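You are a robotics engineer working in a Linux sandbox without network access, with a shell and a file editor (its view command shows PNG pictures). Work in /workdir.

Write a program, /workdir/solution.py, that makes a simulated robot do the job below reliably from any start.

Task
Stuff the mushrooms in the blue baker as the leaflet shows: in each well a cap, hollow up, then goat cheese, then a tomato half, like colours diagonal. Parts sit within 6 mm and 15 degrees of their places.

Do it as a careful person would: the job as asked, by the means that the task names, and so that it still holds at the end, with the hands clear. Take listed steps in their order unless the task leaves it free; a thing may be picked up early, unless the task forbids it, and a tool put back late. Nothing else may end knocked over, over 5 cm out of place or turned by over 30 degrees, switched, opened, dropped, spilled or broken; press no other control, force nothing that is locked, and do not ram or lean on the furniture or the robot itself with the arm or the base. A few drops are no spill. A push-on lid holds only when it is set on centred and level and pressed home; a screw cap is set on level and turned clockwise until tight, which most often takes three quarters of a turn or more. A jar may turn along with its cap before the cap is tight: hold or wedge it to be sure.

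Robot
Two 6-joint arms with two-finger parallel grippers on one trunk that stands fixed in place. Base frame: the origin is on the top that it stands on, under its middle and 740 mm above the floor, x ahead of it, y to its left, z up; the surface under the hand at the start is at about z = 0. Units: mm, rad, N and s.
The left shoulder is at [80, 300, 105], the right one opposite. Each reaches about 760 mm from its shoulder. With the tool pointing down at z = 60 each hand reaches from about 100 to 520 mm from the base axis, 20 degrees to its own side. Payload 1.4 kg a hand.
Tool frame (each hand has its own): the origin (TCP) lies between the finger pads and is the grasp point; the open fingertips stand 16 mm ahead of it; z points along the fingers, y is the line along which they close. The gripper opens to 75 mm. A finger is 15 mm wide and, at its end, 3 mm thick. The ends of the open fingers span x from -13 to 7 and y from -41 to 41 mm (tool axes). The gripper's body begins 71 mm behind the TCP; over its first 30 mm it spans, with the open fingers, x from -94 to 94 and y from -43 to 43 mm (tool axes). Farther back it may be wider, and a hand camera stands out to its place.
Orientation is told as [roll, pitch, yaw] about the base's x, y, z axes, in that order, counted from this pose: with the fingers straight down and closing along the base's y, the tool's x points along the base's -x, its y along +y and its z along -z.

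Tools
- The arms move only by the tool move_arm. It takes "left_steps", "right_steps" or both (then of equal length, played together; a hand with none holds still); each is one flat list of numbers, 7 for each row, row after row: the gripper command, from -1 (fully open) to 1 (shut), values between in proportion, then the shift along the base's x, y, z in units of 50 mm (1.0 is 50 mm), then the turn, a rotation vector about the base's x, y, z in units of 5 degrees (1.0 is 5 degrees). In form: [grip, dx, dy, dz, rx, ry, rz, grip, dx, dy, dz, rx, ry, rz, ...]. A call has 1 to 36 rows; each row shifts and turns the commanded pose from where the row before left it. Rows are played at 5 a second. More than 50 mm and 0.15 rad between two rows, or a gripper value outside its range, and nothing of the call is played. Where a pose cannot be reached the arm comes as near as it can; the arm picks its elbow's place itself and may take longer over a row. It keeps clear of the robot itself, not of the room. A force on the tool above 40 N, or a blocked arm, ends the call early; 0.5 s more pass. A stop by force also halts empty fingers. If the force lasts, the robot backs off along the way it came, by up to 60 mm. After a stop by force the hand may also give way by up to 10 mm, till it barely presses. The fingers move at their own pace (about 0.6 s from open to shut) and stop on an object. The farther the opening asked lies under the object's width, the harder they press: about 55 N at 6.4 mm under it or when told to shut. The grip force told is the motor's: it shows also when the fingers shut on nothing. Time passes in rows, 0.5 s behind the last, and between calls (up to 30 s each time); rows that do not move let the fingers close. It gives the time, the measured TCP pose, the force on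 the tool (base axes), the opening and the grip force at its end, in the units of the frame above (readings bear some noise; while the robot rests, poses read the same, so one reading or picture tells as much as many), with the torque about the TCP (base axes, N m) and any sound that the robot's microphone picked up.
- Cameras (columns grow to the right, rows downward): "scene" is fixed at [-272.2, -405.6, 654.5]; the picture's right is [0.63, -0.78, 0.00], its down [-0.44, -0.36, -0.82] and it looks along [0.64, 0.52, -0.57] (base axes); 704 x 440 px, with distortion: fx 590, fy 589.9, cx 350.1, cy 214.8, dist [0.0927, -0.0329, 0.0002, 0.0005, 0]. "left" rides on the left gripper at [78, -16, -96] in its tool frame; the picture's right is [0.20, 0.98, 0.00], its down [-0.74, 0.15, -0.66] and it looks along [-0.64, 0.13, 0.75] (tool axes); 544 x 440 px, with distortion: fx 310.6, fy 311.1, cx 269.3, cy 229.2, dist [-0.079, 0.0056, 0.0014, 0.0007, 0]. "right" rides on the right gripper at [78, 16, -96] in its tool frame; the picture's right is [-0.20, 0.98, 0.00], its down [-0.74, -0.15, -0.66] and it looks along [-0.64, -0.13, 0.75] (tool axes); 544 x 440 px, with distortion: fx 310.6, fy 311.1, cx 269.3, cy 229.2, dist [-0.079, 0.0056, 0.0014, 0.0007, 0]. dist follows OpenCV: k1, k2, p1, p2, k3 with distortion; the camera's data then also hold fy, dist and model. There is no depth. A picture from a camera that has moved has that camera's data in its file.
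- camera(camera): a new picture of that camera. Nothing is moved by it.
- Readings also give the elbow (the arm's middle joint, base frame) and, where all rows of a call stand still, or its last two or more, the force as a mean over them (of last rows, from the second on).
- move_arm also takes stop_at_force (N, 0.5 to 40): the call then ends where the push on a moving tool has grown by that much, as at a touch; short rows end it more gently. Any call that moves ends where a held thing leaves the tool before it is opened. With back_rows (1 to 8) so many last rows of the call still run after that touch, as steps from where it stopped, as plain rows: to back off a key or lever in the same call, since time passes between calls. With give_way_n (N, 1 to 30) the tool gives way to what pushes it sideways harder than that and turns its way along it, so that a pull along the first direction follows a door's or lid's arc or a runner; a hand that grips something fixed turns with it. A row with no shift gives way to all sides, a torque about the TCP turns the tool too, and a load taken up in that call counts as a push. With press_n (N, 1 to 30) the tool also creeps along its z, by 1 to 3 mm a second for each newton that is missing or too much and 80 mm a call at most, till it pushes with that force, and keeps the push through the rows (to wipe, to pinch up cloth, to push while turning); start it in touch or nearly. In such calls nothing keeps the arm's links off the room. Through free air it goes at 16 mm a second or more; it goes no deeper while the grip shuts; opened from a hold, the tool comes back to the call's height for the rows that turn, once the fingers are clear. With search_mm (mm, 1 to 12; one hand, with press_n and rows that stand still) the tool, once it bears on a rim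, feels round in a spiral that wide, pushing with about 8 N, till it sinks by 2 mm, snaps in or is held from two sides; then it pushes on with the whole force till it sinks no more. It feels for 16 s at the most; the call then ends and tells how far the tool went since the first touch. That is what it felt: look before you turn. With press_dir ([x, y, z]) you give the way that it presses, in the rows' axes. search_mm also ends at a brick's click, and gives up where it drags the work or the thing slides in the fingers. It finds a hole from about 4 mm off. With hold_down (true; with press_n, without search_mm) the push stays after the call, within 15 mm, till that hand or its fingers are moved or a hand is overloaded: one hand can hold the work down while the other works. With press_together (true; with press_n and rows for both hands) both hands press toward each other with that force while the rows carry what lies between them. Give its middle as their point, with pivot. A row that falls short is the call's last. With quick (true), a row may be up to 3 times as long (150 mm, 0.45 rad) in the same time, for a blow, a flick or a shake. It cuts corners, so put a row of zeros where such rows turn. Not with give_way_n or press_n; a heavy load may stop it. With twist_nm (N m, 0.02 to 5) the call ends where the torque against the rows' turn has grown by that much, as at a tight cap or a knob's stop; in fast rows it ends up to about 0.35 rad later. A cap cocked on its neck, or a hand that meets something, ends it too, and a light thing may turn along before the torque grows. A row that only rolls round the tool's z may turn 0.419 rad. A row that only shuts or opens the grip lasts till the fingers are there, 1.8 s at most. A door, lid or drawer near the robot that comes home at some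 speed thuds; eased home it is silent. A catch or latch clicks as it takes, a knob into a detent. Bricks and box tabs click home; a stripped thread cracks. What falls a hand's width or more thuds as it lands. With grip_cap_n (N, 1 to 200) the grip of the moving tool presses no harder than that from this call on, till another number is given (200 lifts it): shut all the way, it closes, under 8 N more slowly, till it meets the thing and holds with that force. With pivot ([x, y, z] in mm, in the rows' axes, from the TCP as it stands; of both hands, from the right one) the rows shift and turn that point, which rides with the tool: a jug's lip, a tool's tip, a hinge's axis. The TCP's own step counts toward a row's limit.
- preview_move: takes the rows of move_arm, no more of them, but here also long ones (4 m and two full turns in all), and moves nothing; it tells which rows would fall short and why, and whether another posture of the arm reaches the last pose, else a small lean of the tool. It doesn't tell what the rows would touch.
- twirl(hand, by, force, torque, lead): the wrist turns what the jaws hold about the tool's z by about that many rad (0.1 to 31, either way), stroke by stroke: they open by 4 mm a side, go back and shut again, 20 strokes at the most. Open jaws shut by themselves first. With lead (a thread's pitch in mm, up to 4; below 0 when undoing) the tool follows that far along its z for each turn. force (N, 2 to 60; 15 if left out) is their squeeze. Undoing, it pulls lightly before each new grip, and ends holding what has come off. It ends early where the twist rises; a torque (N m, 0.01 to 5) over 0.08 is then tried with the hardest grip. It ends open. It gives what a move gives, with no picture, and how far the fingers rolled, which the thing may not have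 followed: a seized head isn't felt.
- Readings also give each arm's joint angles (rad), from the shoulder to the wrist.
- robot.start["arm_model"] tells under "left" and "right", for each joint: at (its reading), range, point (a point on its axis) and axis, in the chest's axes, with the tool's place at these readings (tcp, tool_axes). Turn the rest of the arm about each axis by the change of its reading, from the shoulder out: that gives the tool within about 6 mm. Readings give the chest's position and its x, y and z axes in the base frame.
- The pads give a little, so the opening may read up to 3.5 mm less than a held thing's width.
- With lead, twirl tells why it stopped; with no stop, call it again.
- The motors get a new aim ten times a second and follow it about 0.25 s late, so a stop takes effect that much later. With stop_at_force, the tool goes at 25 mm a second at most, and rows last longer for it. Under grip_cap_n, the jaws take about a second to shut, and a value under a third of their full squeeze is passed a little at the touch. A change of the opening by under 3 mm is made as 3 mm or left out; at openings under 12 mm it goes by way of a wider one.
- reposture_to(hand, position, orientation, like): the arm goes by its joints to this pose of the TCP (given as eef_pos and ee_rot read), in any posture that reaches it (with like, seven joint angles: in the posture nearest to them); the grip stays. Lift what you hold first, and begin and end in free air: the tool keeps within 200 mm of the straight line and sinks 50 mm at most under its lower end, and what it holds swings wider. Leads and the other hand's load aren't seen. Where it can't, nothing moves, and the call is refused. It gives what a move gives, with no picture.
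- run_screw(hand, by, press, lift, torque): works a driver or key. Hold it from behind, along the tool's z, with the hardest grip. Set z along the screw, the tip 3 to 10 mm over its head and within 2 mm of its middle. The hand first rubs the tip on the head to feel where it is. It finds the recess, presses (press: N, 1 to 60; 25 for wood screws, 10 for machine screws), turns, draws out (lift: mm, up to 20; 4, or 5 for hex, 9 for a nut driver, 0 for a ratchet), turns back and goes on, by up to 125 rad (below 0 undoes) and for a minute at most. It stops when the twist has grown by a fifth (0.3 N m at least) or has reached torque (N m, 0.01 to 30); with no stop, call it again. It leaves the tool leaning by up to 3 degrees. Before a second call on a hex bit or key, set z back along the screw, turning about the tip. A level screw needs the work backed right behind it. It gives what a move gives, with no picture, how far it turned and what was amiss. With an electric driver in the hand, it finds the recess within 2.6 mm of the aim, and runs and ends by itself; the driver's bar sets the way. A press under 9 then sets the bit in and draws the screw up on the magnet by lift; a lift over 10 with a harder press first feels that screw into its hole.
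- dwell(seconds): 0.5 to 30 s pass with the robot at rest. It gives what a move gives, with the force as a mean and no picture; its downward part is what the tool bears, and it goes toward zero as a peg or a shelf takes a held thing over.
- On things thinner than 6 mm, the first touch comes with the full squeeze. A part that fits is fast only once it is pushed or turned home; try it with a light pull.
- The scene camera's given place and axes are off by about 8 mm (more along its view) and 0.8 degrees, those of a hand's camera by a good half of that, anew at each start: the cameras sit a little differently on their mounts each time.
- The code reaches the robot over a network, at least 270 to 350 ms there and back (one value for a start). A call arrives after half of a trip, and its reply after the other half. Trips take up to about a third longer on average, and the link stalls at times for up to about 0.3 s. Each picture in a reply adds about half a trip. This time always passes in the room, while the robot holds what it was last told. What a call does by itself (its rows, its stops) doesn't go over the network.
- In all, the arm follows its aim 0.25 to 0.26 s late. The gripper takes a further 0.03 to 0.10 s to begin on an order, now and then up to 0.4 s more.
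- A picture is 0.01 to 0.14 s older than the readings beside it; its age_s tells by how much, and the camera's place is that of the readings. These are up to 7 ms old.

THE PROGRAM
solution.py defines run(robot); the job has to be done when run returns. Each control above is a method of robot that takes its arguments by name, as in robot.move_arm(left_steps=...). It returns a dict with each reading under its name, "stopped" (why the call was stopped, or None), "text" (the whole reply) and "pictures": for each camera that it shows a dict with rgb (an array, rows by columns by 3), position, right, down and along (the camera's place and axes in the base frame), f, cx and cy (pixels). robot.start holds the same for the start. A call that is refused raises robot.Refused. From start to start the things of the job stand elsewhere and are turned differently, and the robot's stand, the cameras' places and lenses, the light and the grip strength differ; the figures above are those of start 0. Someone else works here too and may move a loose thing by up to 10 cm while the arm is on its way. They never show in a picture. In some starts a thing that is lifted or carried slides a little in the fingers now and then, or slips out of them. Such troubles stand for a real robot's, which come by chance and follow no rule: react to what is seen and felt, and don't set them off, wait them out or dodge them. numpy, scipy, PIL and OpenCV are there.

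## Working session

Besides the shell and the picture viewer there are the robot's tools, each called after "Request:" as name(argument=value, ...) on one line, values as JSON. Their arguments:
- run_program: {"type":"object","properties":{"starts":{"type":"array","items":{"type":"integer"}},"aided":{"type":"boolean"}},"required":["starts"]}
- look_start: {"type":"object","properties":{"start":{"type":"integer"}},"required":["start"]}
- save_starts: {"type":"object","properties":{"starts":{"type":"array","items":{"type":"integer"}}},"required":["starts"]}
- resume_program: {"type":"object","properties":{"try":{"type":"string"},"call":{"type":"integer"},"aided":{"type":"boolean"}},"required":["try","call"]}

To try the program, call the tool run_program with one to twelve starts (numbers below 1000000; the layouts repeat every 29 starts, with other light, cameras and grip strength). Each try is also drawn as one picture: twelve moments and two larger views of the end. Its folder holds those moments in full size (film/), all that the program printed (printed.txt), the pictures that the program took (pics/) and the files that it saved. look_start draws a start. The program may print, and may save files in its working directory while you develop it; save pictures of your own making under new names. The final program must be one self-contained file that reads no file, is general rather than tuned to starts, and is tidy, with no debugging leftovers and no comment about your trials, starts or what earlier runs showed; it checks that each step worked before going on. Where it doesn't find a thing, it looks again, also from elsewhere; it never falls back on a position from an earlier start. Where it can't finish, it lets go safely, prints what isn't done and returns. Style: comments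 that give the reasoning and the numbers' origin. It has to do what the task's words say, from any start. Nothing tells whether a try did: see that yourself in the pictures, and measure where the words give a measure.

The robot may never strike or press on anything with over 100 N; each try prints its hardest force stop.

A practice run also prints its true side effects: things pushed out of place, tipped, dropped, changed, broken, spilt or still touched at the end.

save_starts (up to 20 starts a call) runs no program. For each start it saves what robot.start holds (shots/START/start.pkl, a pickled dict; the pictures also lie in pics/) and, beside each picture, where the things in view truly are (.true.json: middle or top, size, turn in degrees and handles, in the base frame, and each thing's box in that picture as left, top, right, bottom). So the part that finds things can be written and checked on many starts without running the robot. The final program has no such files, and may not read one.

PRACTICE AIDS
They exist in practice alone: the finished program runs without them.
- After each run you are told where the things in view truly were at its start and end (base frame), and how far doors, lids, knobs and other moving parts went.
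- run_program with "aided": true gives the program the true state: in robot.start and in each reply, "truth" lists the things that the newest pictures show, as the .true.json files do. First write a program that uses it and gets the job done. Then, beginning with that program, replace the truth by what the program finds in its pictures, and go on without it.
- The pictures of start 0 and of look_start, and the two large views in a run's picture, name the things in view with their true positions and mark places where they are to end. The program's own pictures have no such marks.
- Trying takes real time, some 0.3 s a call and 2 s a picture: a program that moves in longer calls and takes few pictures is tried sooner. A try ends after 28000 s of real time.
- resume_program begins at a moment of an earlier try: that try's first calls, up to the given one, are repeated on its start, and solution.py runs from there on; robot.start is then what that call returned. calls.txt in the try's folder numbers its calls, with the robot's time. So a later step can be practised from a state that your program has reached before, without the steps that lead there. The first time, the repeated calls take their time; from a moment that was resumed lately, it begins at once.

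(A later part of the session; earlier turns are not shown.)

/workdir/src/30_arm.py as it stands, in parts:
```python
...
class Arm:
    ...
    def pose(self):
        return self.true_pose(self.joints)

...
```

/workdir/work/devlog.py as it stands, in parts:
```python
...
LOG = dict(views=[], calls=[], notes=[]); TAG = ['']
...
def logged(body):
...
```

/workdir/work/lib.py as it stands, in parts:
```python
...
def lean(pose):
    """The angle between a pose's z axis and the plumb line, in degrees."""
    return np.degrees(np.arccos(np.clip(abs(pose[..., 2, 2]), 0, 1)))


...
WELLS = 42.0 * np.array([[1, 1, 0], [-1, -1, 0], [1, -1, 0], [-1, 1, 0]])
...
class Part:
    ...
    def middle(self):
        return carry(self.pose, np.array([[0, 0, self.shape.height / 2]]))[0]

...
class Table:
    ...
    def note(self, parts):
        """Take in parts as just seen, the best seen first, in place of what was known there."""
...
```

```bash
cd /workdir && cat src/70_job.py
```

```text
# ---------------------------------------------------------------- the job

def survey_posture(swivel, near, side):
    """A posture with the camera about 380 mm up, looking steeply down to one side of the arm."""
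    return np.array([np.radians(swivel), *((-0.3, 2.0, 1.45) if near else (0.2, 1.46, 1.39)),
                     -0.5 * side, 1.15 * side])


# Together these views cover all of the table that the hands reach.
SURVEY = {"left": [survey_posture(*each) for each in (
              (0, False, -1), (5, True, -1), (-10, True, -1), (-35, True, -1),
              (-50, False, 1), (-30, False, 1), (-15, False, 1), (10, True, 1))],
          "right": [survey_posture(*each) for each in (
              (-5, True, -1), (10, False, -1), (50, False, -1), (40, False, 1), (15, False, 1))]}
# Drawn in and turned outward, an arm is out of the other's way.
PARKED = {"left": np.array([0.3, -0.15, 1.85, 1.35, 0, 0]),
          "right": np.array([-0.3, -0.15, 1.85, 1.35, 0, 0])}
YAWS = turn(2, np.radians(np.arange(0, 360, 15)))
ATTITUDES = np.array([yaw @ turn(1, pitch) @ turn(0, roll) @ TOOL_DOWN for yaw in YAWS
                      for pitch in np.radians([-30, -15, 0, 15, 30]) for roll in np.radians([-25, 0, 25])])
PITCHES = np.radians(np.arange(-45, 46, 7.5))
SEARCH_POINTS = np.array([[x, y, 10.0] for x in (110, 280, 450) for y in range(-260, 650, 150)])

HOVER = 50.0            # the hand looks at a part from this far back along its fingers
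GRIP_FORCE = 4.0        # soft food dents from 7 N, and the heaviest part weighs some tenths of a newton
PICK_PLAY, RELEASE_PLAY = 7.0, 4.0      # mm between each pad and the part
DETOUR = 8.0            # the cost of putting a part down on the way and taking it anew
# The task allows 6 mm and 15 degrees; the rest is left for what the pictures are off.
ALLOWED_MISS, ALLOWED_LEAN = 3.5, 11.0
# How far a part may be from where it was last seen (mm, and rad of tilt), and the baker.
PART_SPREAD, BAKER_SPREAD = [6, 6, 6, 0.2, 0.2], [4, 4, 3, 0.02, 0.02, 0.02]
MOST_SETBACKS, MOST_IN_A_ROW = 60, 14


class Job:
    def __init__(self, robot):
        self.robot, self.arms = robot, [Arm(robot, "left"), Arm(robot, "right")]
        self.table = Table()
        self.setbacks = self.in_a_row = 0
        self.chance = np.random.default_rng(0)

    # ---- getting about

    def other(self, arm):
        return self.arms[arm is self.arms[0]]

    def space(self, arm, without=()):
        return Space(arm, self.other(arm), self.table.heights(without))

    def whim(self, shape):
        """Chance costs that grow with each setback, so that the next try is made another way."""
        return self.chance.random(shape) * min(self.in_a_row, 4)

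    def go_to_best(self, arm, poses, cost):
        """Go to the cheapest of some poses to which there is a free way, and tell which it is."""
        space = self.space(arm)
        for best in np.argsort(cost)[:8]:
            path = space.route(poses[best]) if np.isfinite(cost[best]) else None
            if path is not None:
                arm.follow(path, 30.0 if arm.load else 45.0)
                return best
        raise Setback("no free way")

    def take_posture(self, arm, joints):
        self.go_to_best(arm, [arm.true_pose(joints)], [0])

    def park(self, arm):
        if abs(arm.joints - PARKED[arm.side]).max() > 0.1:
            self.take_posture(arm, PARKED[arm.side])

    def look_at(self, arm, target, distances, penalty=lambda joints: 0):
        """Take the camera to where it has a point in plain sight, from steeply above if it can."""
        self.park(self.other(arm))
        if arm.load is None:
            arm.opening = FULL_OPENING
        mount = arm.mount()
        aim = unit(mount[:3, :3] @ [0, -0.33, 1])       # the picture's free part, over the fingertips
        poses = np.concatenate([shift(target) @ ATTITUDES @ shift(-mount[:3, 3] - aim * distance)
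                                for distance in distances])
        joints = arm.joints_for(poses)
        slant = np.degrees(np.arccos(-(poses[:, :3, :3] @ aim)[:, 2]))
        self.go_to_best(arm, poses, self.space(arm).cost(poses, arm.width, CRUISE + 15, arm.load)
                        + (slant / 30) ** 2 + 0.3 * abs(joints - arm.joints).max(1)
                        + penalty(joints) + self.whim(len(poses)))
        return arm.look()

    # ---- getting to know the table

    def sweep(self, arm):
        """The survey views of one arm."""
        self.park(self.other(arm))
        views = []
        for joints in SURVEY[arm.side]:
            self.take_posture(arm, joints + [self.whim(1)[0] * -0.05 * arm.sign, 0, 0, 0, 0, 0])
            views.append(arm.look())
        return views

    def sightings(self, arm, views):
        """The baker in these views and in four more, taken with the wrist held otherwise."""
        found = list(filter(None, map(find_baker, views)))
        if found and arm is self.arms[0]:
            self.table.baker = max(found, key=lambda each: len(each[1].points))[0]
        if self.table.baker is None:
            raise Setback("the baker isn't to be seen")
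        seen = [edges.view.joints for _, edges in found]

        def sameness(joints):
            return sum(3 * np.exp(-(((joints - old) / [0.5, 0.5, 0.5, 0.5, 0.5, 1.2]) ** 2).sum(1))
                       for old in seen)

        for _ in range(4):
            view = self.look_at(arm, self.table.baker[:3, 3], (210, 260, 330, 420), sameness)
            seen.append(view.joints)
            found += filter(None, [find_baker(view)])
        return found

    def get_bearings(self):
        views, fingers, sightings = [], [], []
        for arm in self.arms:
            own = self.sweep(arm)
            fingers.append(find_fingers(own))
            sightings += self.sightings(arm, own)
            views += own
        self.table.baker, misfits = calibrate(fingers, sightings)
        if np.percentile(misfits, 85) > 2.5:
            raise Setback("the views of the baker don't agree")
        self.table.survey(views + [edges.view for _, edges in sightings if edges.view not in views])
        self.take_in(views)
        return True

    def take_in(self, views):
        found = [each for view in views for each in find_parts(view, self.table.could_be_loose)]
        return self.table.note(part for part, _ in sorted(found, key=lambda each: -each[1]))

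    def search(self, kinds):
        """Look over the whole table for a missing part."""
        start = self.arms[0].pose[:3, 3]
        for point in sorted(SEARCH_POINTS, key=lambda point: norm(point - start)):
            arm = self.arms[int(point[1] < 0)]
            try:
                fresh = self.take_in([self.look_at(arm, point, (300, 360, 430))])
            except Setback:
                continue
            if any(part.kind in kinds for part in fresh):
                return
        raise Setback("no more of " + " or ".join(sorted(kinds)) + " is to be seen")

    def baker_in(self, view):
        """The baker's pose as this view has it, which is what counts for a hand close by."""
        table, load = self.table, view.arm.load
        hiding = [part.hull for part in table.placed + table.loose]
        hiding += [load.within(view.tool).hull] if load else []
        found = fit_baker(view, table.baker, BAKER_SPREAD, (10, 8, 6, 4, 3, 2), hiding)
        if found is None:
            self.find_baker_anew(view.arm)
            raise Setback("the baker wasn't seen where it stood")
        return found[0]

    def find_baker_anew(self, arm):
        table = self.table
        self.withdraw(arm)
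        view = self.look_at(arm, table.baker[:3, 3], (330, 400))
        found = find_baker(view, [arm.load.within(view.tool).hull] if arm.load else [])
        if found is not None:
            pose = found[0] @ turn(2, 0 if found[0][:2, 0] @ table.baker[:2, 0] > 0 else np.pi)
            table.baker = shift([*pose[:2, 3], 0]) @ turn(2, np.arctan2(pose[1, 0], pose[0, 0]))

    # ---- choosing how to take a part and put it down

    def awkwardness(self, arm, part, tools):
        """The cost of each of some tool poses at a part, the ways there and away included."""
        space, opening = self.space(arm, without=[part.pose]), part.shape.opening(PICK_PLAY)
        # A part may have been seen a little under its ground, by what the arm is off.
        sunk = np.clip(self.table.ground[cells(part.middle)] - part.pose[2, 3], 0, 4)
        poses = shift([0, 0, sunk + 1.5]) @ tools.reshape(-1, 4, 4)
        back = poses @ shift([0, 0, -HOVER])
        slant = np.degrees(np.arccos(unit((back @ arm.mount())[:, :3, 3] - part.middle)[:, 2]))
        cost = (space.cost(poses, opening, -10) + (lean(poses) / 25) ** 2 + (slant / 50) ** 4
                + sum(0.3 * space.cost(each, opening, -10) for each in (back, shift([0, 0, 25]) @ poses)))
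        return cost.reshape(tools.shape[:-2])

    def open_wells(self, part):
        """The wells that can take this part now."""
        table = self.table
        layer = min(map(len, table.stacks))
        return [well for well, stack in enumerate(table.stacks)
                if len(stack) == layer and table.place_of(well).kind == part.kind
                and not any(table.covers(each, well) for each in table.loose if each is not part)]

    def goals(self, part):
        """Where a part can go next: its place, the well (None for a stop on the way) and the cost."""
        table = self.table
        return ([(table.place_of(well).within(table.baker), well, 0) for well in self.open_wells(part)]
                + [(spot, None, DETOUR) for spot in table.free_spots(part.kind)[:2]])

    def onward_cost(self, arm, part):
        """For each pitch of the tool on a part, the cost of getting rid of it again."""
        holds = np.array([part.shape.hold(pitch) for pitch in PITCHES])
        return np.min([extra + self.awkwardness(arm, goal, goal.pose @ YAWS[::2] @ holds[:, None]).min(1)
                       for goal, _, extra in self.goals(part)] + [np.full(len(holds), np.inf)], 0)

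    def grasps(self, arm, part, onward):
        """Tool poses for taking a part, and their costs."""
        tools = part.pose @ YAWS @ np.array([part.shape.hold(pitch) for pitch in PITCHES])[:, None]
        cost = self.awkwardness(arm, part, tools) + (onward + (PITCHES / 0.5) ** 2)[:, None]
        return tools.reshape(-1, 4, 4), cost.ravel()

    def choose(self):
        """The next part to take, with the arm for it and its onward costs."""
        table = self.table
        layer = min(map(len, table.stacks))
        wells = [well for well, stack in enumerate(table.stacks) if len(stack) == layer]
        kinds = {table.place_of(well).kind for well in wells}
        if not any(part.kind in kinds for part in table.loose):
            self.search(kinds)
        # What lies in or next to the baker goes first, which makes room there.
        wanted = [part for part in table.loose
                  if part.kind in kinds or any(table.covers(part, well) for well in wells)]
        for part in sorted(wanted, key=lambda part: (part.doubts, apart(part.pose, table.baker))):
            options = []
            for arm in self.arms:
                if np.isfinite(self.grasps(arm, part, 0)[1].min()):
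                    onward = self.onward_cost(arm, part)
                    options.append((self.grasps(arm, part, onward)[1].min() + self.whim(1)[0], arm, onward))
            cost, arm, onward = min(options, key=lambda each: each[0], default=(np.inf, None, None))
            if np.isfinite(cost):
                return arm, part, onward
        raise Setback("no hand can get at the parts")

    # ---- taking a part and putting it down

    def withdraw(self, arm):
        """Back the fingers away from whatever they are among."""
        if arm.pose[2, 3] < 90:
            arm.slide(arm.pose @ shift([0, 0, -HOVER]))

    def seen_again(self, part, seen):
        """Note a part as just seen, or that it wasn't. Tilts within the fit's scatter count as none."""
        if seen is None:
            part.doubts += 1
            self.table.loose = [each for each in self.table.loose if each.doubts < 2]
            raise Setback(f"the {part.kind} wasn't seen where it lay")
        return self.table.note([seen.level() if lean(seen.pose) < 8 else seen])[0]

    def pick(self, arm, part, onward):
        """Take a part up, unless it turns out to sit right in its well already."""
        view = self.look_at(arm, part.middle, (200, 250, 320))
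        part = self.seen_again(part, next((each for each in self.take_in([view])
                                           if each.kind == part.kind and each.overlaps(part)), None))
        if any(self.table.covers(part, well) and self.accept(view, part, well) for well in self.open_wells(part)):
            return
        arm.opening = part.shape.opening(PICK_PLAY)
        # A second choice is made from close by, where the part's tilt shows best.
        for stay in (0.3, 4.0):
            tools, cost = self.grasps(arm, part, onward)
            hovers = tools @ shift([0, 0, -HOVER])
            cost += stay * abs(arm.joints_for(hovers) - arm.joints).max(1)
            grasp = tools[self.go_to_best(arm, hovers, cost + (self.whim(len(cost)) if stay < 1 else 0))]
            before, part = part, self.seen_again(part, refit_part(arm.look(), part, PART_SPREAD))
            grasp = shift(part.middle - before.middle) @ grasp
            if lean(inv(before.pose) @ part.pose) < 5:
                break
        arm.slide(grasp @ shift([0, 0, -12]), stride=10.0)
        arm.slide(grasp, stride=4.0)
        seen = refit_part(arm.look(), part, [3, 3, 3, 0.05, 0.05]) or part
        grasp = shift(seen.middle - part.middle) @ grasp
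        if norm(arm.settle(grasp)) > 5:
            raise Setback(f"the fingers don't get round the {part.kind}")
        arm.set_opening(0, grip_cap_n=GRIP_FORCE)
        held = seen.within(inv(arm.pose))
        arm.load = held.within(shift([0, -held.middle[1], 0]))      # the fingers centre it
        self.table.loose.remove(part)
        self.check_grip(arm)
        arm.slide(shift([0, 0, 15]) @ arm.pose, stride=5.0)
        arm.slide(grasp @ shift([0, 0, -HOVER]), stride=10.0)
        self.check_grip(arm)

    def check_grip(self, arm):
        # The pads give by up to 3.5 mm.
        if not -6 < arm.gap - 2 * arm.load.shape.radius < 3:
            raise Setback(f"the {arm.load.kind} isn't in the fingers")

    def look_at_load(self, arm):
        """A view from the carrying hand, which also tells how the part sits in the fingers by now."""
        self.check_grip(arm)
        view = arm.look()
        seen = refit_part(view, arm.load.within(view.tool), [4, 4, 4, 0.15, 0.15])
        if seen is not None:
            arm.load = seen.within(inv(view.tool))
        return view

    def aim(self, view, goal, well):
        """Where the carried part's underside is to go, as this view has it."""
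        if well is None:
            return goal.pose[:3, 3]
        place, stack = self.table.place_of(well).pose[:3, 3], self.table.stacks[well]
        # Halfway between its proper place and the middle of what it is to sit on.
        place[:2] = (place[:2] + stack[-1].pose[:2, 3]) / 2 if stack else place[:2]
        return carry(self.baker_in(view), place[None])[0]

    def deliver(self, arm):
        """Put the carried part in a well or, if this hand can't as it holds it, on a free spot."""
        self.park(self.other(arm))
        for stay in (0.3, 4.0, 4.0):
            goals = self.goals(arm.load)
            tools = np.array([goal.pose @ YAWS @ inv(arm.load.pose) for goal, _, _ in goals])
            cost = np.concatenate([extra + self.awkwardness(arm, goal, each)
                                   for (goal, _, extra), each in zip(goals, tools)])
            rise = [[0, 0, max(25, CRUISE - goal.pose[2, 3])] for goal, _, _ in goals]
            hovers = (shift(rise)[:, None] @ tools).reshape(-1, 4, 4)
            cost += stay * abs(arm.joints_for(hovers) - arm.joints).max(1) + self.whim(len(cost))
            goal, well, _ = goals[self.go_to_best(arm, hovers, cost) // len(YAWS)]
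            view = self.look_at_load(arm)
            if lean(arm.pose @ arm.load.pose) < 7:
                break

        def over(place, height):
            return shift(place + [0, 0, height] - (arm.pose @ arm.load.pose)[:3, 3]) @ arm.pose
        # A cheese sinks 10 mm into its cap, so the last look is taken above that.
        above = over(self.aim(view, goal, well), 13 if goal.kind == "cheese" else 7)
        arm.slide(above, stride=8.0)
        arm.settle(above)
        place = self.aim(self.look_at_load(arm), goal, well)
        down = over(place, 0.5)
        arm.settle(over(place, (arm.pose @ arm.load.pose)[2, 3] - place[2]))
        arm.slide(shift([0, 0, 2.5]) @ down, stride=4.0)
        arm.settle(shift([0, 0, 2.5]) @ down)
        arm.slide(down, stride=2.0)
        part = self.release(arm)
        view = arm.look()
        part = self.seen_again(part, refit_part(view, part, PART_SPREAD))
        if well is not None and not self.accept(view, part, well):
            raise Setback(f"the {part.kind} sits askew")

    def release(self, arm):
        part, arm.load = arm.load.within(arm.pose), None
        self.table.loose.append(part)
        arm.set_opening(part.shape.opening(RELEASE_PLAY))
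        arm.slide(shift([0, 0, 15]) @ arm.pose, stride=5.0)
        arm.slide(arm.pose @ shift([0, 0, 15 - HOVER]), stride=10.0)
        return part

    def accept(self, view, part, well):
        """Count a part as placed if it sits right in its well."""
        table = self.table
        sitting, place = part.within(inv(self.baker_in(view))), table.place_of(well)
        # Its height is known far better than one picture tells it, so slide it along the line of sight.
        sight = carry(inv(table.baker), view.camera[None, :3, 3])[0] - sitting.middle
        too_high = sitting.middle[2] - place.middle[2]
        sitting = sitting.within(shift(-sight / sight[2] * np.clip(too_high, -2, 2)))
        if apart(sitting.level().pose, place.pose) > ALLOWED_MISS or lean(sitting.pose) > ALLOWED_LEAN or abs(too_high) > 5:
            return False
        table.loose.remove(part)
        table.stacks[well].append(sitting)
        self.in_a_row = 0
        return True

    # ---- the whole job

    def inspect(self):
        """Check the top layer as a whole; what is amiss counts as loose again."""
        table, arm = self.table, self.arms[0]
        view = self.look_at(arm, table.baker[:3, 3], (260, 320))
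        self.baker_in(view)
        for well, stack in enumerate(table.stacks):
            expected = stack.pop().within(table.baker)
            part = refit_part(view, expected, PART_SPREAD)
            table.loose.append(part or expected)
            if part is not None:
                self.accept(view, part, well)

    def recover(self, setback):
        print("Setback:", setback)
        self.setbacks, self.in_a_row = self.setbacks + 1, self.in_a_row + 1
        for arm in self.arms:
            if arm.load is not None:
                arm.reading = self.robot.dwell(seconds=1)       # for fingers that lost it to close
                try:
                    self.check_grip(arm)
                except Setback:
                    # It lies somewhere below, and is looked for there.
                    below = (arm.pose @ arm.load.pose)[:3, 3]
                    below[2] = self.table.heights()[cells(below)]
                    self.table.loose.append(Part(arm.load.kind, shift(below)))
                    arm.set_opening(arm.load.shape.opening(PICK_PLAY))
                    arm.load = None
            self.withdraw(arm)

    def persist(self, step):
        """Repeat a step until it says that it is done; False if the setbacks get too many."""
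        trouble = None
        while self.setbacks < MOST_SETBACKS and self.in_a_row < MOST_IN_A_ROW:
            try:
                if trouble is not None:
                    trouble, setback = None, trouble
                    self.recover(setback)
                if step():
                    return True
            except (Setback, self.robot.Refused) as setback:
                trouble = setback
        return False

    def work_on(self, layer):
        """One step toward a full layer. True once it is full and has been checked."""
        def full():
            return all(len(stack) > layer for stack in self.table.stacks)
        carrying = [arm for arm in self.arms if arm.load]
        if carrying:
            self.deliver(carrying[0])
        elif not full():
            self.pick(*self.choose())
        else:
            self.inspect()
            if not full():
                raise Setback("the layer doesn't look right")
            return True
        return False

    def stand_back(self):
        for arm in self.arms:
            if arm.load is not None:
                self.deliver(arm)
            arm.opening = FULL_OPENING
            self.park(arm)
        return True


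def run(robot):
    job = Job(robot)
    done = job.persist(job.get_bearings) and all(
        job.persist(lambda: job.work_on(layer)) for layer in range(LAYERS))
    job.setbacks = job.in_a_row = 0
    job.persist(job.stand_back)
    if done:
        print("All four mushrooms are stuffed.")
    else:
        print("Not done. Layers in the four wells:", [len(stack) for stack in job.table.stacks])
```

```bash
cd /workdir && cat work/build.py work/devlog.py work/g1.py work/data.py work/fake.py work/plan.py; ls shots/0 shots/0/pics; cat shots/0/pics/*scene*.true.json | head -c 2500
```

```text
import sys,glob
src=''.join(open(f).read() for f in sorted(glob.glob('/workdir/src/*.py')))
open('/workdir/work/lib.py','w').write(src)
if len(sys.argv)>1:
    extra=''.join(open('/workdir/work/'+f+'.py').read() for f in sys.argv[1:] if f!='final')
    open('/workdir/solution.py','w').write(src.rstrip()+'\n'+extra)


# ======== development logging
import pickle as _pk, time as _time, traceback as _tb
np.set_printoptions(suppress=True, linewidth=200, precision=1)
LOG = dict(views=[], calls=[], notes=[]); TAG = ['']
def note(*a): LOG['notes'].append(' '.join(str(v) for v in a))
class _Robot:
    def __init__(s, r): s.r = r; s.start = r.start; s.Refused = r.Refused; s.n = 0; s.truth = r.start.get('truth')
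    def __getattr__(s, name):
        def call(**k):
            out = getattr(s.r, name)(**k); s.n += 1
            if out.get('truth'): s.truth = out['truth']
            LOG['calls'].append((s.n, name, k, {a: b for a, b in out.items() if a not in ('pictures', 'truth', 'text', 'chest axes', 'chest position')}))
            if out.get('stopped'): note('STOPPED', s.n, name, out['stopped'])
            if 'short' in out.get('text', '') and name == 'move_arm': note('SHORT', s.n, out['text'][out['text'].find('short') - 40:][:200])
            return out
        return call
def _look(self):
    r = self.robot.camera(camera=self.side); p = r['pictures'][self.side]; v = View(self, p); v.truth = r.get('truth'); v.index = len(LOG['views'])
    LOG['views'].append(dict(tag=TAG[0], n=self.robot.n, side=self.side, pic={**p, 'rgb': cv2.imencode('.png', p['rgb'])[1]}, truth=v.truth, gap=self.gap, error=self.error.copy(), load=None if self.load is None else (self.load.kind, self.load.pose.copy())))
    return v
Arm.look = _look
def logged(body):
    def run(robot):
        LOG['start'] = {k: v for k, v in robot.start.items() if k != 'pictures'}
        LOG['start']['pictures'] = {k: {**p, 'rgb': None} for k, p in robot.start['pictures'].items()}
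        t = _time.process_time()
        try: body(_Robot(robot))
        except Exception: print(_tb.format_exc()[-1200:])
        print('cpu', round(_time.process_time() - t), 'views', len(LOG['views']))
        _pk.dump(LOG, open('log.pkl', 'wb')); open('notes.txt', 'w').write('\n'.join(LOG['notes']))
    return run
def kind_of(t):
    n = t['name']
    return 'cap' if n == 'mushroom cap' else 'cheese' if 'cheese' in n else n.split()[0] if 'tomato' in n else None
def gather(robot):
    job = Job(robot); TAG[0] = 'survey'
    views, m = job.get_bearings(); LOG['error'] = {a.side: a.error for a in job.arms}; LOG['baker'] = job.table.baker
    print('cal', np.round(m, 2).tolist(), job.table.baker[:2, 3])
    parts = {}
    for v in LOG['views']:
        for t in v['truth']:
            if kind_of(t): parts[kind_of(t), round(t['centre'][0] / 8), round(t['centre'][1] / 8)] = t
            if 'baker' in t['name']: b = t
    G = job.table.baker @ inv(shift([*b['centre'][:2], 0]) @ turn(2, np.arctan2(job.table.baker[1, 0], job.table.baker[0, 0])))
    job.table.loose = [Part(k[0], G @ shift(np.array(t['centre']) - [0, 0, SHAPES[k[0]].height / 2])) for k, t in parts.items()]
    job.table.furniture[job.table.furniture == 65] = 0
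    if not DETAIL: return
    for p in sorted(job.table.loose, key=lambda p: p.pose[1, 3]):
        arm = job.arms[int(p.pose[1, 3] < -40)]; job.park(job.other(arm)); s = p.shape
        holds = np.array([y @ shift([0, 0, s.grip]) @ turn(1, a) @ TOOL_DOWN @ shift([-2, 0, -s.pad]) for y in YAWS for a in np.radians([-30, -15, 0, 15, 30])])
        T = shift([0, 0, 45]) @ p.pose @ holds
        c = job.space(arm).cost(T, 75, 30) + (lean(T) / 20) ** 2 + .3 * abs(arm.joints_for(T) - arm.joints).max(1); T = T[c.argmin()]
        TAG[0] = 'far'
        job.look_at(arm, p.middle, (190, 240), lambda cam, q: 4 * np.exp(-(apart(cam, T @ arm.mount()) / 60) ** 2) + .5 * abs(q - arm.joints_for(T)).max(1))
        if np.isfinite(c.min()):
            try: job.travel(arm, T); TAG[0] = 'hover'; arm.look()
            except Setback as e: print(e, p.middle)
DETAIL = True
run = logged(gather)
import sys,pickle,glob,time;sys.path.insert(0,'/workdir/work')
from lib import *
from sheet import sheet
np.set_printoptions(suppress=True,linewidth=220,precision=1)
def kind_of(t):
    n=t['name'];return 'cap' if n=='mushroom cap' else 'cheese' if 'cheese' in n else n.split()[0] if 'tomato' in n else None
class Rb: pass
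def load(d):
    L=pickle.load(open(d+'/log.pkl','rb'));r=Rb();r.start=L['start'];A={s:Arm(r,s) for s in('left','right')};V=[]
    for i,e in enumerate(L['views']):
        a=A[e['side']];a.reading={a.side+'_finger_gap':e['gap']};v=View(a,{**e['pic'],'rgb':cv2.imdecode(e['pic']['rgb'],1)});v.tag=e['tag'];v.truth=e['truth'];v.index=i;v.n=e['n'];v.load=e['load'];V.append(v)
    for a in A.values():
        a.reading=r.start;a.error=[e['error'] for e in L['views'] if e['side']==a.side][-1] if 'error' not in L else L['error'][a.side]
    return L,A,V
def label(im,t,y=18):
    im=np.ascontiguousarray(im);cv2.putText(im,t,(4,y),0,.5,(0,0,0),3);cv2.putText(im,t,(4,y),0,.5,(0,255,0),1);return im
def gauge(L):
    b=[t for t in L['start']['truth'] if 'baker' in t['name']][0];B=L['baker']
    return B@inv(shift([*b['centre'][:2],0])@turn(2,np.radians(b['yaw']+90)*.5+.5*np.arctan2(B[1,0],B[0,0])))
def truths(v,G):
    return [(kind_of(t),carry(G,np.array([t['centre']],float))[0],t) for t in v.truth if kind_of(t)]
def crop(v,p,mm,size=200,gamma=True):
    uv=v.project(p[None])[0];h=mm*310/((p-v.camera[:3,3])@v.camera[:3,2]);k=size/(2*h)
    M=np.array([[k,0,size/2-k*uv[0]],[0,k,size/2-k*uv[1]]]);im=cv2.warpAffine(v.rgb,M,(size,size),flags=cv2.INTER_CUBIC)[:,:,::-1]
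    if gamma: im=np.clip(im*(190/max(np.percentile(im[size//4:-size//4,size//4:-size//4],90),30)),0,255).astype(np.uint8)
    return np.ascontiguousarray(im),M
def target(v,G):
    T=truths(v,G);return min(T,key=lambda t:norm(t[1][:2]-v.tool[:2,3]) if v.tag=='hover' else norm(v.project(t[1][None])[0]-[269,126])) if T else None
if __name__=='__main__':
    L,A,V=load(sys.argv[1]);sheet([label(V[i].rgb[:,:,::-1],f'{i} {V[i].tag}') for i in eval(sys.argv[2])],'/workdir/work/s.png',int(sys.argv[3]),float(sys.argv[4]))
"""kinematic dry run on a logged or saved start"""
import sys,pickle,json,time;sys.path.insert(0,'/workdir/work')
import numpy as np
from scipy.spatial.transform import Rotation as Rot
class F:
    class Refused(Exception): pass
    def __init__(s,i):
        s.start=pickle.load(open(f'/workdir/shots/{i}/start.pkl','rb'));s.start['truth']=json.load(open(f'/workdir/shots/{i}/pics/000_scene.true.json'))['things'];s.r=dict(s.start);s.rows=0
    def move_arm(s,**k):
        r=dict(s.r)
        for side in('left','right'):
            if side+'_steps' in k:
                p=np.array(r[side+'_eef_pos']);R=Rot.from_euler('xyz',r[side+'_ee_rot'])
                for row in np.reshape(k[side+'_steps'],(-1,7)):
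                    assert np.linalg.norm(row[1:4])<=1 and np.linalg.norm(row[4:])*np.radians(5)<.15 and abs(row[0])<=1,row
                    p=p+row[1:4]*50;R=Rot.from_rotvec(row[4:]*np.radians(5))*R;s.rows+=1
                r[side+'_eef_pos']=p;r[side+'_ee_rot']=R.as_euler('xyz');r[side+'_finger_gap']=37.5*(1-row[0])
        s.r=r;return r
    def preview_move(s,**k): return {'text':''}
    def camera(s,camera): return s.start
from data import *
from fake import F
from multiprocessing import Pool
import lib
cv2.setNumThreads(1)
def things(i):
    import json
    T={}
    for f in glob.glob(f'/workdir/shots/{i}/pics/*.true.json'):
        for t in json.load(open(f))['things']:
            if 'centre' in t: T[t['name'],tuple(t['centre'])]=t
    return list(T.values())
def one(i):
    j=Job(F(i));T=j.table;th=things(i);b=[t for t in th if 'baker' in t['name']][0]
    T.baker=shift([*b['centre'][:2],0])@turn(2,np.radians(b['yaw']+90));foot=455 if i==12 else 505
    T.furniture=np.float32((abs(GRID_Y-b['centre'][1])<240)*np.clip((GRID_X-foot+6)*1.73,0,265));T.bare[:]=True
    T.loose=[Part(kind_of(t),shift(np.array(t['centre'])-[0,0,SHAPES[kind_of(t)].height/2])) for t in th if kind_of(t)]
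    for a in j.arms: a.follow(np.linspace(a.joints,PARKED[a.side],10))
    s=f'{i:2} n{len(T.loose)} ';t0=time.time()
    for p in T.loose:
        T.stacks=[[] for _ in range(4)]
        for l in range({'cap':0,'cheese':1}.get(p.kind,2)):
            for w in range(4): T.stacks[w].append(T.place_of(w))
        o=[]
        for a in j.arms:
            if np.isfinite(j.grasps(a,p,0)[1].min()):
                on=j.onward_cost(a,p);c=j.grasps(a,p,on)[1];k=c.argmin()//24;o.append((c.min(),a.side[0],np.degrees(PITCHES[k]).round(),on[k]))
        c=min(o,default=(np.inf,'-',0,0))
        if c[0]>16: s+=f"| {p.kind}{p.middle[:2].round().tolist()} {c[0]:.0f} {c[1]} p{c[2]:.0f} on{c[3]:.0f} "
    return s+f' {time.time()-t0:.0f}s'
if __name__=='__main__': print('\n'.join(Pool(2).map(one,eval(sys.argv[1]))))
shots/0:
pics
start.pkl

shots/0/pics:
000_left.json
000_left.png
000_left.true.json
000_right.json
000_right.png
000_right.true.json
000_scene.json
000_scene.png
000_scene.true.json
{"time_s": 0.0, "things": [{"name": "blue mushroom baker", "centre": [356.0, 181.0, 8.0], "size": [176.0, 212.0, 15.0], "yaw": -87.0, "tilt": 0, "foot_top_z": [0.0, 15.0], "box": [248, 205, 366, 278]}, {"name": "mushroom cap", "centre": [364.0, 439.0, 24.0], "size": [59.0, 59.0, 24.0], "yaw": 50.0, "tilt": 0, "foot_top_z": [12.0, 36.0], "box": [201, 174, 232, 195]}, {"name": "goat cheese round", "centre": [532.0, -106.0, 10.0], "size": [34.0, 34.0, 20.0], "yaw": -98.0, "tilt": 0, "foot_top_z": [0.0, 20.0], "box": [486, 244, 507, 265]}, {"name": "red tomato half", "centre": [448.0, -17.0, 18.0], "size": [27.0, 26.0, 21.0], "yaw": -127.0, "tilt": 0, "foot_top_z": [7.0, 28.0], "box": [419, 247, 435, 263]}, {"name": "mushroom cap", "centre": [261.0, 85.0, 14.0], "size": [59.0, 59.0, 24.0], "yaw": -138.0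, "tilt": 7, "foot_top_z": [-2.0, 30.0], "box": [295, 270, 331, 301]}, {"name": "goat cheese round", "centre": [107.0, 53.0, 10.0], "size": [34.0, 34.0, 20.0], "yaw": -102.0, "tilt": 0, "foot_top_z": [0.0, 20.0], "box": [246, 340, 271, 367]}, {"name": "yellow tomato half", "centre": [340.0, -43.0, 18.0], "size": [27.0, 26.0, 21.0], "yaw": 143.0, "tilt": 0, "foot_top_z": [7.0, 28.0], "box": [397, 285, 414, 303]}, {"name": "mushroom cap", "centre": [207.0, 387.0, 24.0], "size": [59.0, 59.0, 24.0], "yaw": 135.0, "tilt": 0, "foot_top_z": [12.0, 36.0], "box": [159, 216, 186, 241]}, {"name": "goat cheese round", "centre": [327.0, -147.0, 10.0], "size": [34.0, 34.0, 20.0], "yaw": 169.0, "tilt": 0, "foot_top_z": [0.0, 20.0], "box": [446, 318, 471, 343]}, {"name": "yellow tomato half", "centre": [196.0, -104.0, 11.0], "size": [27.0, 26.0, 21.0], "yaw": 0.0, "tilt": 0, "foot_top_z": [0.0, 21.0], "box": [375, 360, 394, 381]}, {"name": "mushroom cap", "centre": [398.0, 65.0, 16.0], "size": [59.0, 59.0, 24.0], "yaw": 149.0, "tilt": 16, "foot_top_z": [-7.0, 38.0], "box": [356, 237, 389, 261]}, {"name": "goat cheese round", "centre": [121.0, 181.0, 10.0], "size": [34.0, 34.0, 20.0], "yaw": 51.0, "tilt": 0, "foot_top_z": [0.0, 20.0], "box": [197, 298, 220, 322]}, {"name": "red tomato half", "centre": [241.0, -133.0, 11.0], "size": [27.0, 26.0, 21.0], "yaw": 82.0, "tilt": 0, "foot_top_z": [0.0, 21.0], "box": [409, 351, 428, 371]}, {"name": "yellow probe lead", "centre": [377.0, -289.0, 2.0], "corners": [[254.0, -270.0, 6.0], [288.0, -310.0, 6.0], [472.0, -305.0, 2.0], [469.0, -278.0, 2.0]], "top_z": 6.0, "box": [552, 320, 602, 407]}, {"name": "red-tied lamb shank", "centre": [39
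```

View /workdir/start0/pics/000_scene.png

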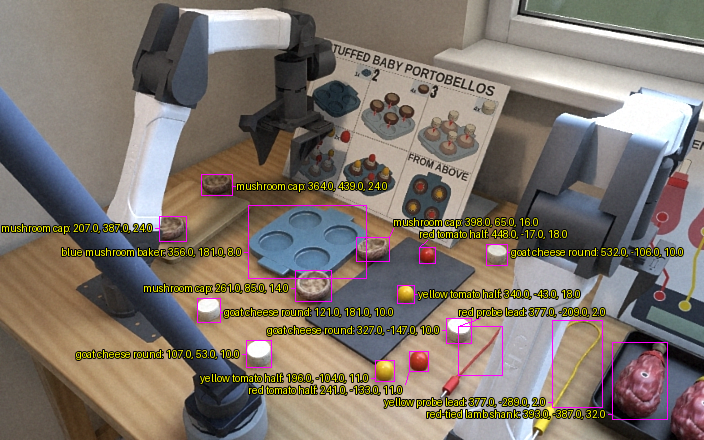

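```bash
cd /workdir && cat > work/g2.py <<'EOF'
def _tagged(cls, name):
    f = getattr(cls, name)
    def g(self, *a, **k):
        old = TAG[0]; TAG[0] = name if name not in ('get_bearings',) else 'survey'
        if name in ('pick',): note('PICK', self.robot.n, a[0].side, a[1].kind, a[1].middle, 'lean', round(float(lean(a[1].pose))))
        if name in ('deliver',): note('DELIVER', self.robot.n, a[0].side)
        if name == 'recover': note('RECOVER', self.robot.n, str(a[0])[:200])
        try:
            out = f(self, *a, **k)
            if name == 'accept': note('ACCEPT', self.robot.n, out, a[2], (self.table.stacks[a[2]][-1].pose[:3, 3] - WELLS[a[2]], round(float(lean(self.table.stacks[a[2]][-1].pose)))) if out else '')
            if name == 'get_bearings': LOG['baker'] = self.table.baker; LOG['error'] = {a.side: a.error for a in self.arms}; note('LOOSE', [(p.kind, p.middle.round().tolist()) for p in self.table.loose])
            return out
        finally: TAG[0] = old
    setattr(cls, name, g)
for _n in ('get_bearings', 'pick', 'deliver', 'accept', 'inspect', 'recover', 'search', 'find_baker_anew'): _tagged(Job, _n)
_refit = refit_part
def refit_part(view, guess, spread, hiding=()):
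    p = _refit(view, guess, spread, hiding)
    LOG['views'][view.index].setdefault('fits', []).append((guess.kind, guess.pose.copy(), None if p is None else p.pose.copy()))
    note('  fit v%d' % view.index, guess.kind, None if p is None else (p.middle - guess.middle, 'lean', round(float(lean(p.pose))), 'z', round(float(p.pose[2, 3]), 1)), 'gap', view.gap)
    return p
run = logged(run)
EOF
python3 work/build.py devlog g2
```

```text
(no output)
```

Request:
run_program(starts=[14], aided=true)

```text
start 14: the program ran to its end; ended at 239 s after 150 calls; force stops 0; side effects: none; picture: runs/011_start14/film.png
truly, at the start (base frame, mm): blue mushroom baker middle [278.0, 218.0, 8.0], turned -88.0 degrees; mushroom cap middle [303.0, 584.0, 18.0], turned -10.0 degrees; goat cheese round middle [468.0, 103.0, 17.0], turned -159.0 degrees; red tomato half middle [364.0, 60.0, 18.0], turned -144.0 degrees; mushroom cap middle [443.0, 578.0, 18.0], turned 9.0 degrees; goat cheese round middle [283.0, -34.0, 17.0], turned -166.0 degrees; yellow tomato half middle [298.0, 65.0, 18.0], turned -63.0 degrees; goat cheese round middle [430.0, 304.0, 10.0], turned -92.0 degrees; yellow tomato half middle [373.0, -96.0, 11.0], turned -22.0 degrees; mushroom cap middle [354.0, 386.0, 18.0], turned -14.0 degrees; red tomato half middle [112.0, -57.0, 11.0], turned 146.0 degrees; red-tied lamb shank middle [393.0, -337.0, 32.0], turned 0.0 degrees; yellow probe lead middle [377.0, -239.0, 2.0]; yellow-tied lamb shank middle [393.0, -405.0, 32.0], turned 0.0 degrees; red probe lead middle [377.0, -159.0, 2.0]; yellow probe middle [247.0, -260.0, 6.0], turned 90.0 degrees
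truly, at the end (base frame, mm): blue mushroom baker middle [276.0, 219.0, 8.0], turned -89.0 degrees; mushroom cap middle [303.0, 584.0, 18.0], turned -10.0 degrees; goat cheese round middle [468.0, 103.0, 17.0], turned -159.0 degrees; red tomato half middle [364.0, 60.0, 18.0], turned -144.0 degrees; mushroom cap middle [234.0, 175.0, 18.0], turned -33.0 degrees; goat cheese round middle [283.0, -34.0, 17.0], turned -166.0 degrees; yellow tomato half middle [298.0, 65.0, 18.0], turned -63.0 degrees; mushroom cap middle [316.0, 260.0, 18.0], turned 75.0 degrees; goat cheese round middle [430.0, 304.0, 10.0], turned -92.0 degrees; mushroom cap middle [319.0, 174.0, 18.0], turned -43.0 degrees; goat cheese round middle [63.0, 156.0, 10.0], turned -138.0 degrees; red tomato half middle [112.0, -57.0, 11.0], turned 146.0 degrees; oven thermometer middle [232.0, -440.0, 16.0], turned -90.0 degrees; red-tied lamb shank middle [393.0, -337.0, 32.0], turned 0.0 degrees; yellow-tied lamb shank middle [393.0, -405.0, 32.0], turned 0.0 degrees; yellow probe middle [247.0, -260.0, 6.0], turned 90.0 degrees
Setback: the cap sits askew
Setback: the cap isn't in the fingers
Setback: the cap sits askew
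Setback: no hand can get at the parts
Setback: no hand can get at the parts
Setback: no hand can get at the parts
Setback: no hand can get at the parts
Setback: no hand can get at the parts
Setback: no hand can get at the parts
Setback: no hand can get at the parts
Setback: no hand can get at the parts
Setback: no hand can get at the parts
Setback: no hand can get at the parts
Setback: no hand can get at the parts
Setback: no hand can get at the parts
Setback: no hand can get at the parts
Setback: no hand can get at the parts
Not done. Layers in the four wells: [1, 1, 1, 0]
cpu 18 views 44
```

```bash
cd /workdir && cat runs/011_start14/notes.txt | cut -c1-400
```

```text
LOOSE [('yellow', [295.0, 65.0, 11.0]), ('cheese', [280.0, -33.0, 22.0]), ('red', [107.0, -57.0, 14.0]), ('red', [362.0, 60.0, 15.0]), ('yellow', [371.0, -96.0, 11.0]), ('cap', [206.0, 504.0, 15.0]), ('cheese', [465.0, 104.0, 17.0]), ('cap', [353.0, 385.0, 14.0]), ('cheese', [62.0, 157.0, 14.0]), ('cheese', [425.0, 304.0, 10.0]), ('cap', [442.0, 579.0, 17.0]), ('cap', [301.0, 586.0, 14.0])]
PICK 46 left cap [353.4 385.4  13.7] lean 28
  fit v22 cap (array([-0.3,  0.2,  3.2]), 'lean', 29, 'z', 7.8) gap 74.9
  fit v23 cap (array([-0.1,  1. , -0. ]), 'lean', 28, 'z', 7.8) gap 74.9
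DELIVER 58 left
  fit v24 cap (array([-0.9, -0.7, -1.9]), 'lean', 5, 'z', 44.6) gap 54.6
  fit v25 cap (array([ 0.2,  0.3, -0.4]), 'lean', 5, 'z', 14.1) gap 54.6
  fit v26 cap (array([-0.5, -1.8, -2.8]), 'lean', 2, 'z', 6.4) gap 67.5
ACCEPT 74 False 2 
RECOVER 74 the cap sits askew
PICK 75 left cap [315.5 176.2  18.5] lean 0
ACCEPT 77 True 2 (array([-0.8, -3. ,  7.1]), 1)
PICK 77 left cap [205.6 503.5  14.9] lean 30
  fit v29 cap (array([-0. ,  0.3, -0. ]), 'lean', 32, 'z', 9.6) gap 74.5
  fit v30 cap (array([-0.2, -0.8, -0.1]), 'lean', 31, 'z', 9.5) gap 74.5
DELIVER 89 left
  fit v31 cap (array([ 0.5,  2.8, -0.9]), 'lean', 2, 'z', 47.7) gap 56.2
  fit v32 cap (array([ 0.2, -0. ,  0.1]), 'lean', 3, 'z', 14.0) gap 56.2
  fit v33 cap (array([-1.1, -0.9, -0.6]), 'lean', 1, 'z', 6.7) gap 67.1
ACCEPT 101 True 0 (array([-1.6, -1.5,  7.3]), 0)
PICK 101 left cap [441.5 578.7  17. ] lean 29
  fit v35 cap (array([0.4, 0.8, 4.1]), 'lean', 29, 'z', 10.3) gap 72.2
  fit v36 cap (array([-1.6,  0.3,  1.7]), 'lean', 29, 'z', 12.1) gap 72.2
RECOVER 117 the cap isn't in the fingers
SHORT 120 nt 4 at its end (1 is at the shoulder); short by 11.0 mm and 0.0 rad)
right_eef_pos: [260.4, -360.2, 153.7]
right_ee_rot: [-0.002, -0.093, -0.307]
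right_ft_force: [0.2, -0.1, -0.3]
right_torque: [-0.0
PICK 120 left cap [437.9 567.3  12.2] lean 0
  fit v38 cap (array([-1.9,  3. ,  5.2]), 'lean', 17, 'z', 7.9) gap 73.7
  fit v39 cap (array([ 0.2, -0.4,  1.1]), 'lean', 16, 'z', 8.9) gap 73.7
DELIVER 131 left
  fit v40 cap (array([ 1.9,  1.9, -1.5]), 'lean', 1, 'z', 46.7) gap 55.8
  fit v41 cap (array([ 0.3,  0.2, -0.3]), 'lean', 1, 'z', 14.7) gap 55.8
  fit v42 cap (array([-2.2, -1. , -2.6]), 'lean', 1, 'z', 6.7) gap 67.9
ACCEPT 146 False 1 
RECOVER 146 the cap sits askew
PICK 147 left cap [231.2 175.8  18.9] lean 0
ACCEPT 149 True 1 (array([-0.7, -1.3,  7.3]), 1)
RECOVER 149 no hand can get at the parts
RECOVER 149 no hand can get at the parts
RECOVER 149 no hand can get at the parts
RECOVER 149 no hand can get at the parts
RECOVER 149 no hand can get at the parts
RECOVER 149 no hand can get at the parts
RECOVER 149 no hand can get at the parts
RECOVER 149 no hand can get at the parts
RECOVER 149 no hand can get at the parts
RECOVER 149 no hand can get at the parts
RECOVER 149 no hand can get at the parts
RECOVER 149 no hand can get at the parts
RECOVER 149 no hand can get at the parts
RECOVER 149 no hand can get at the parts
```

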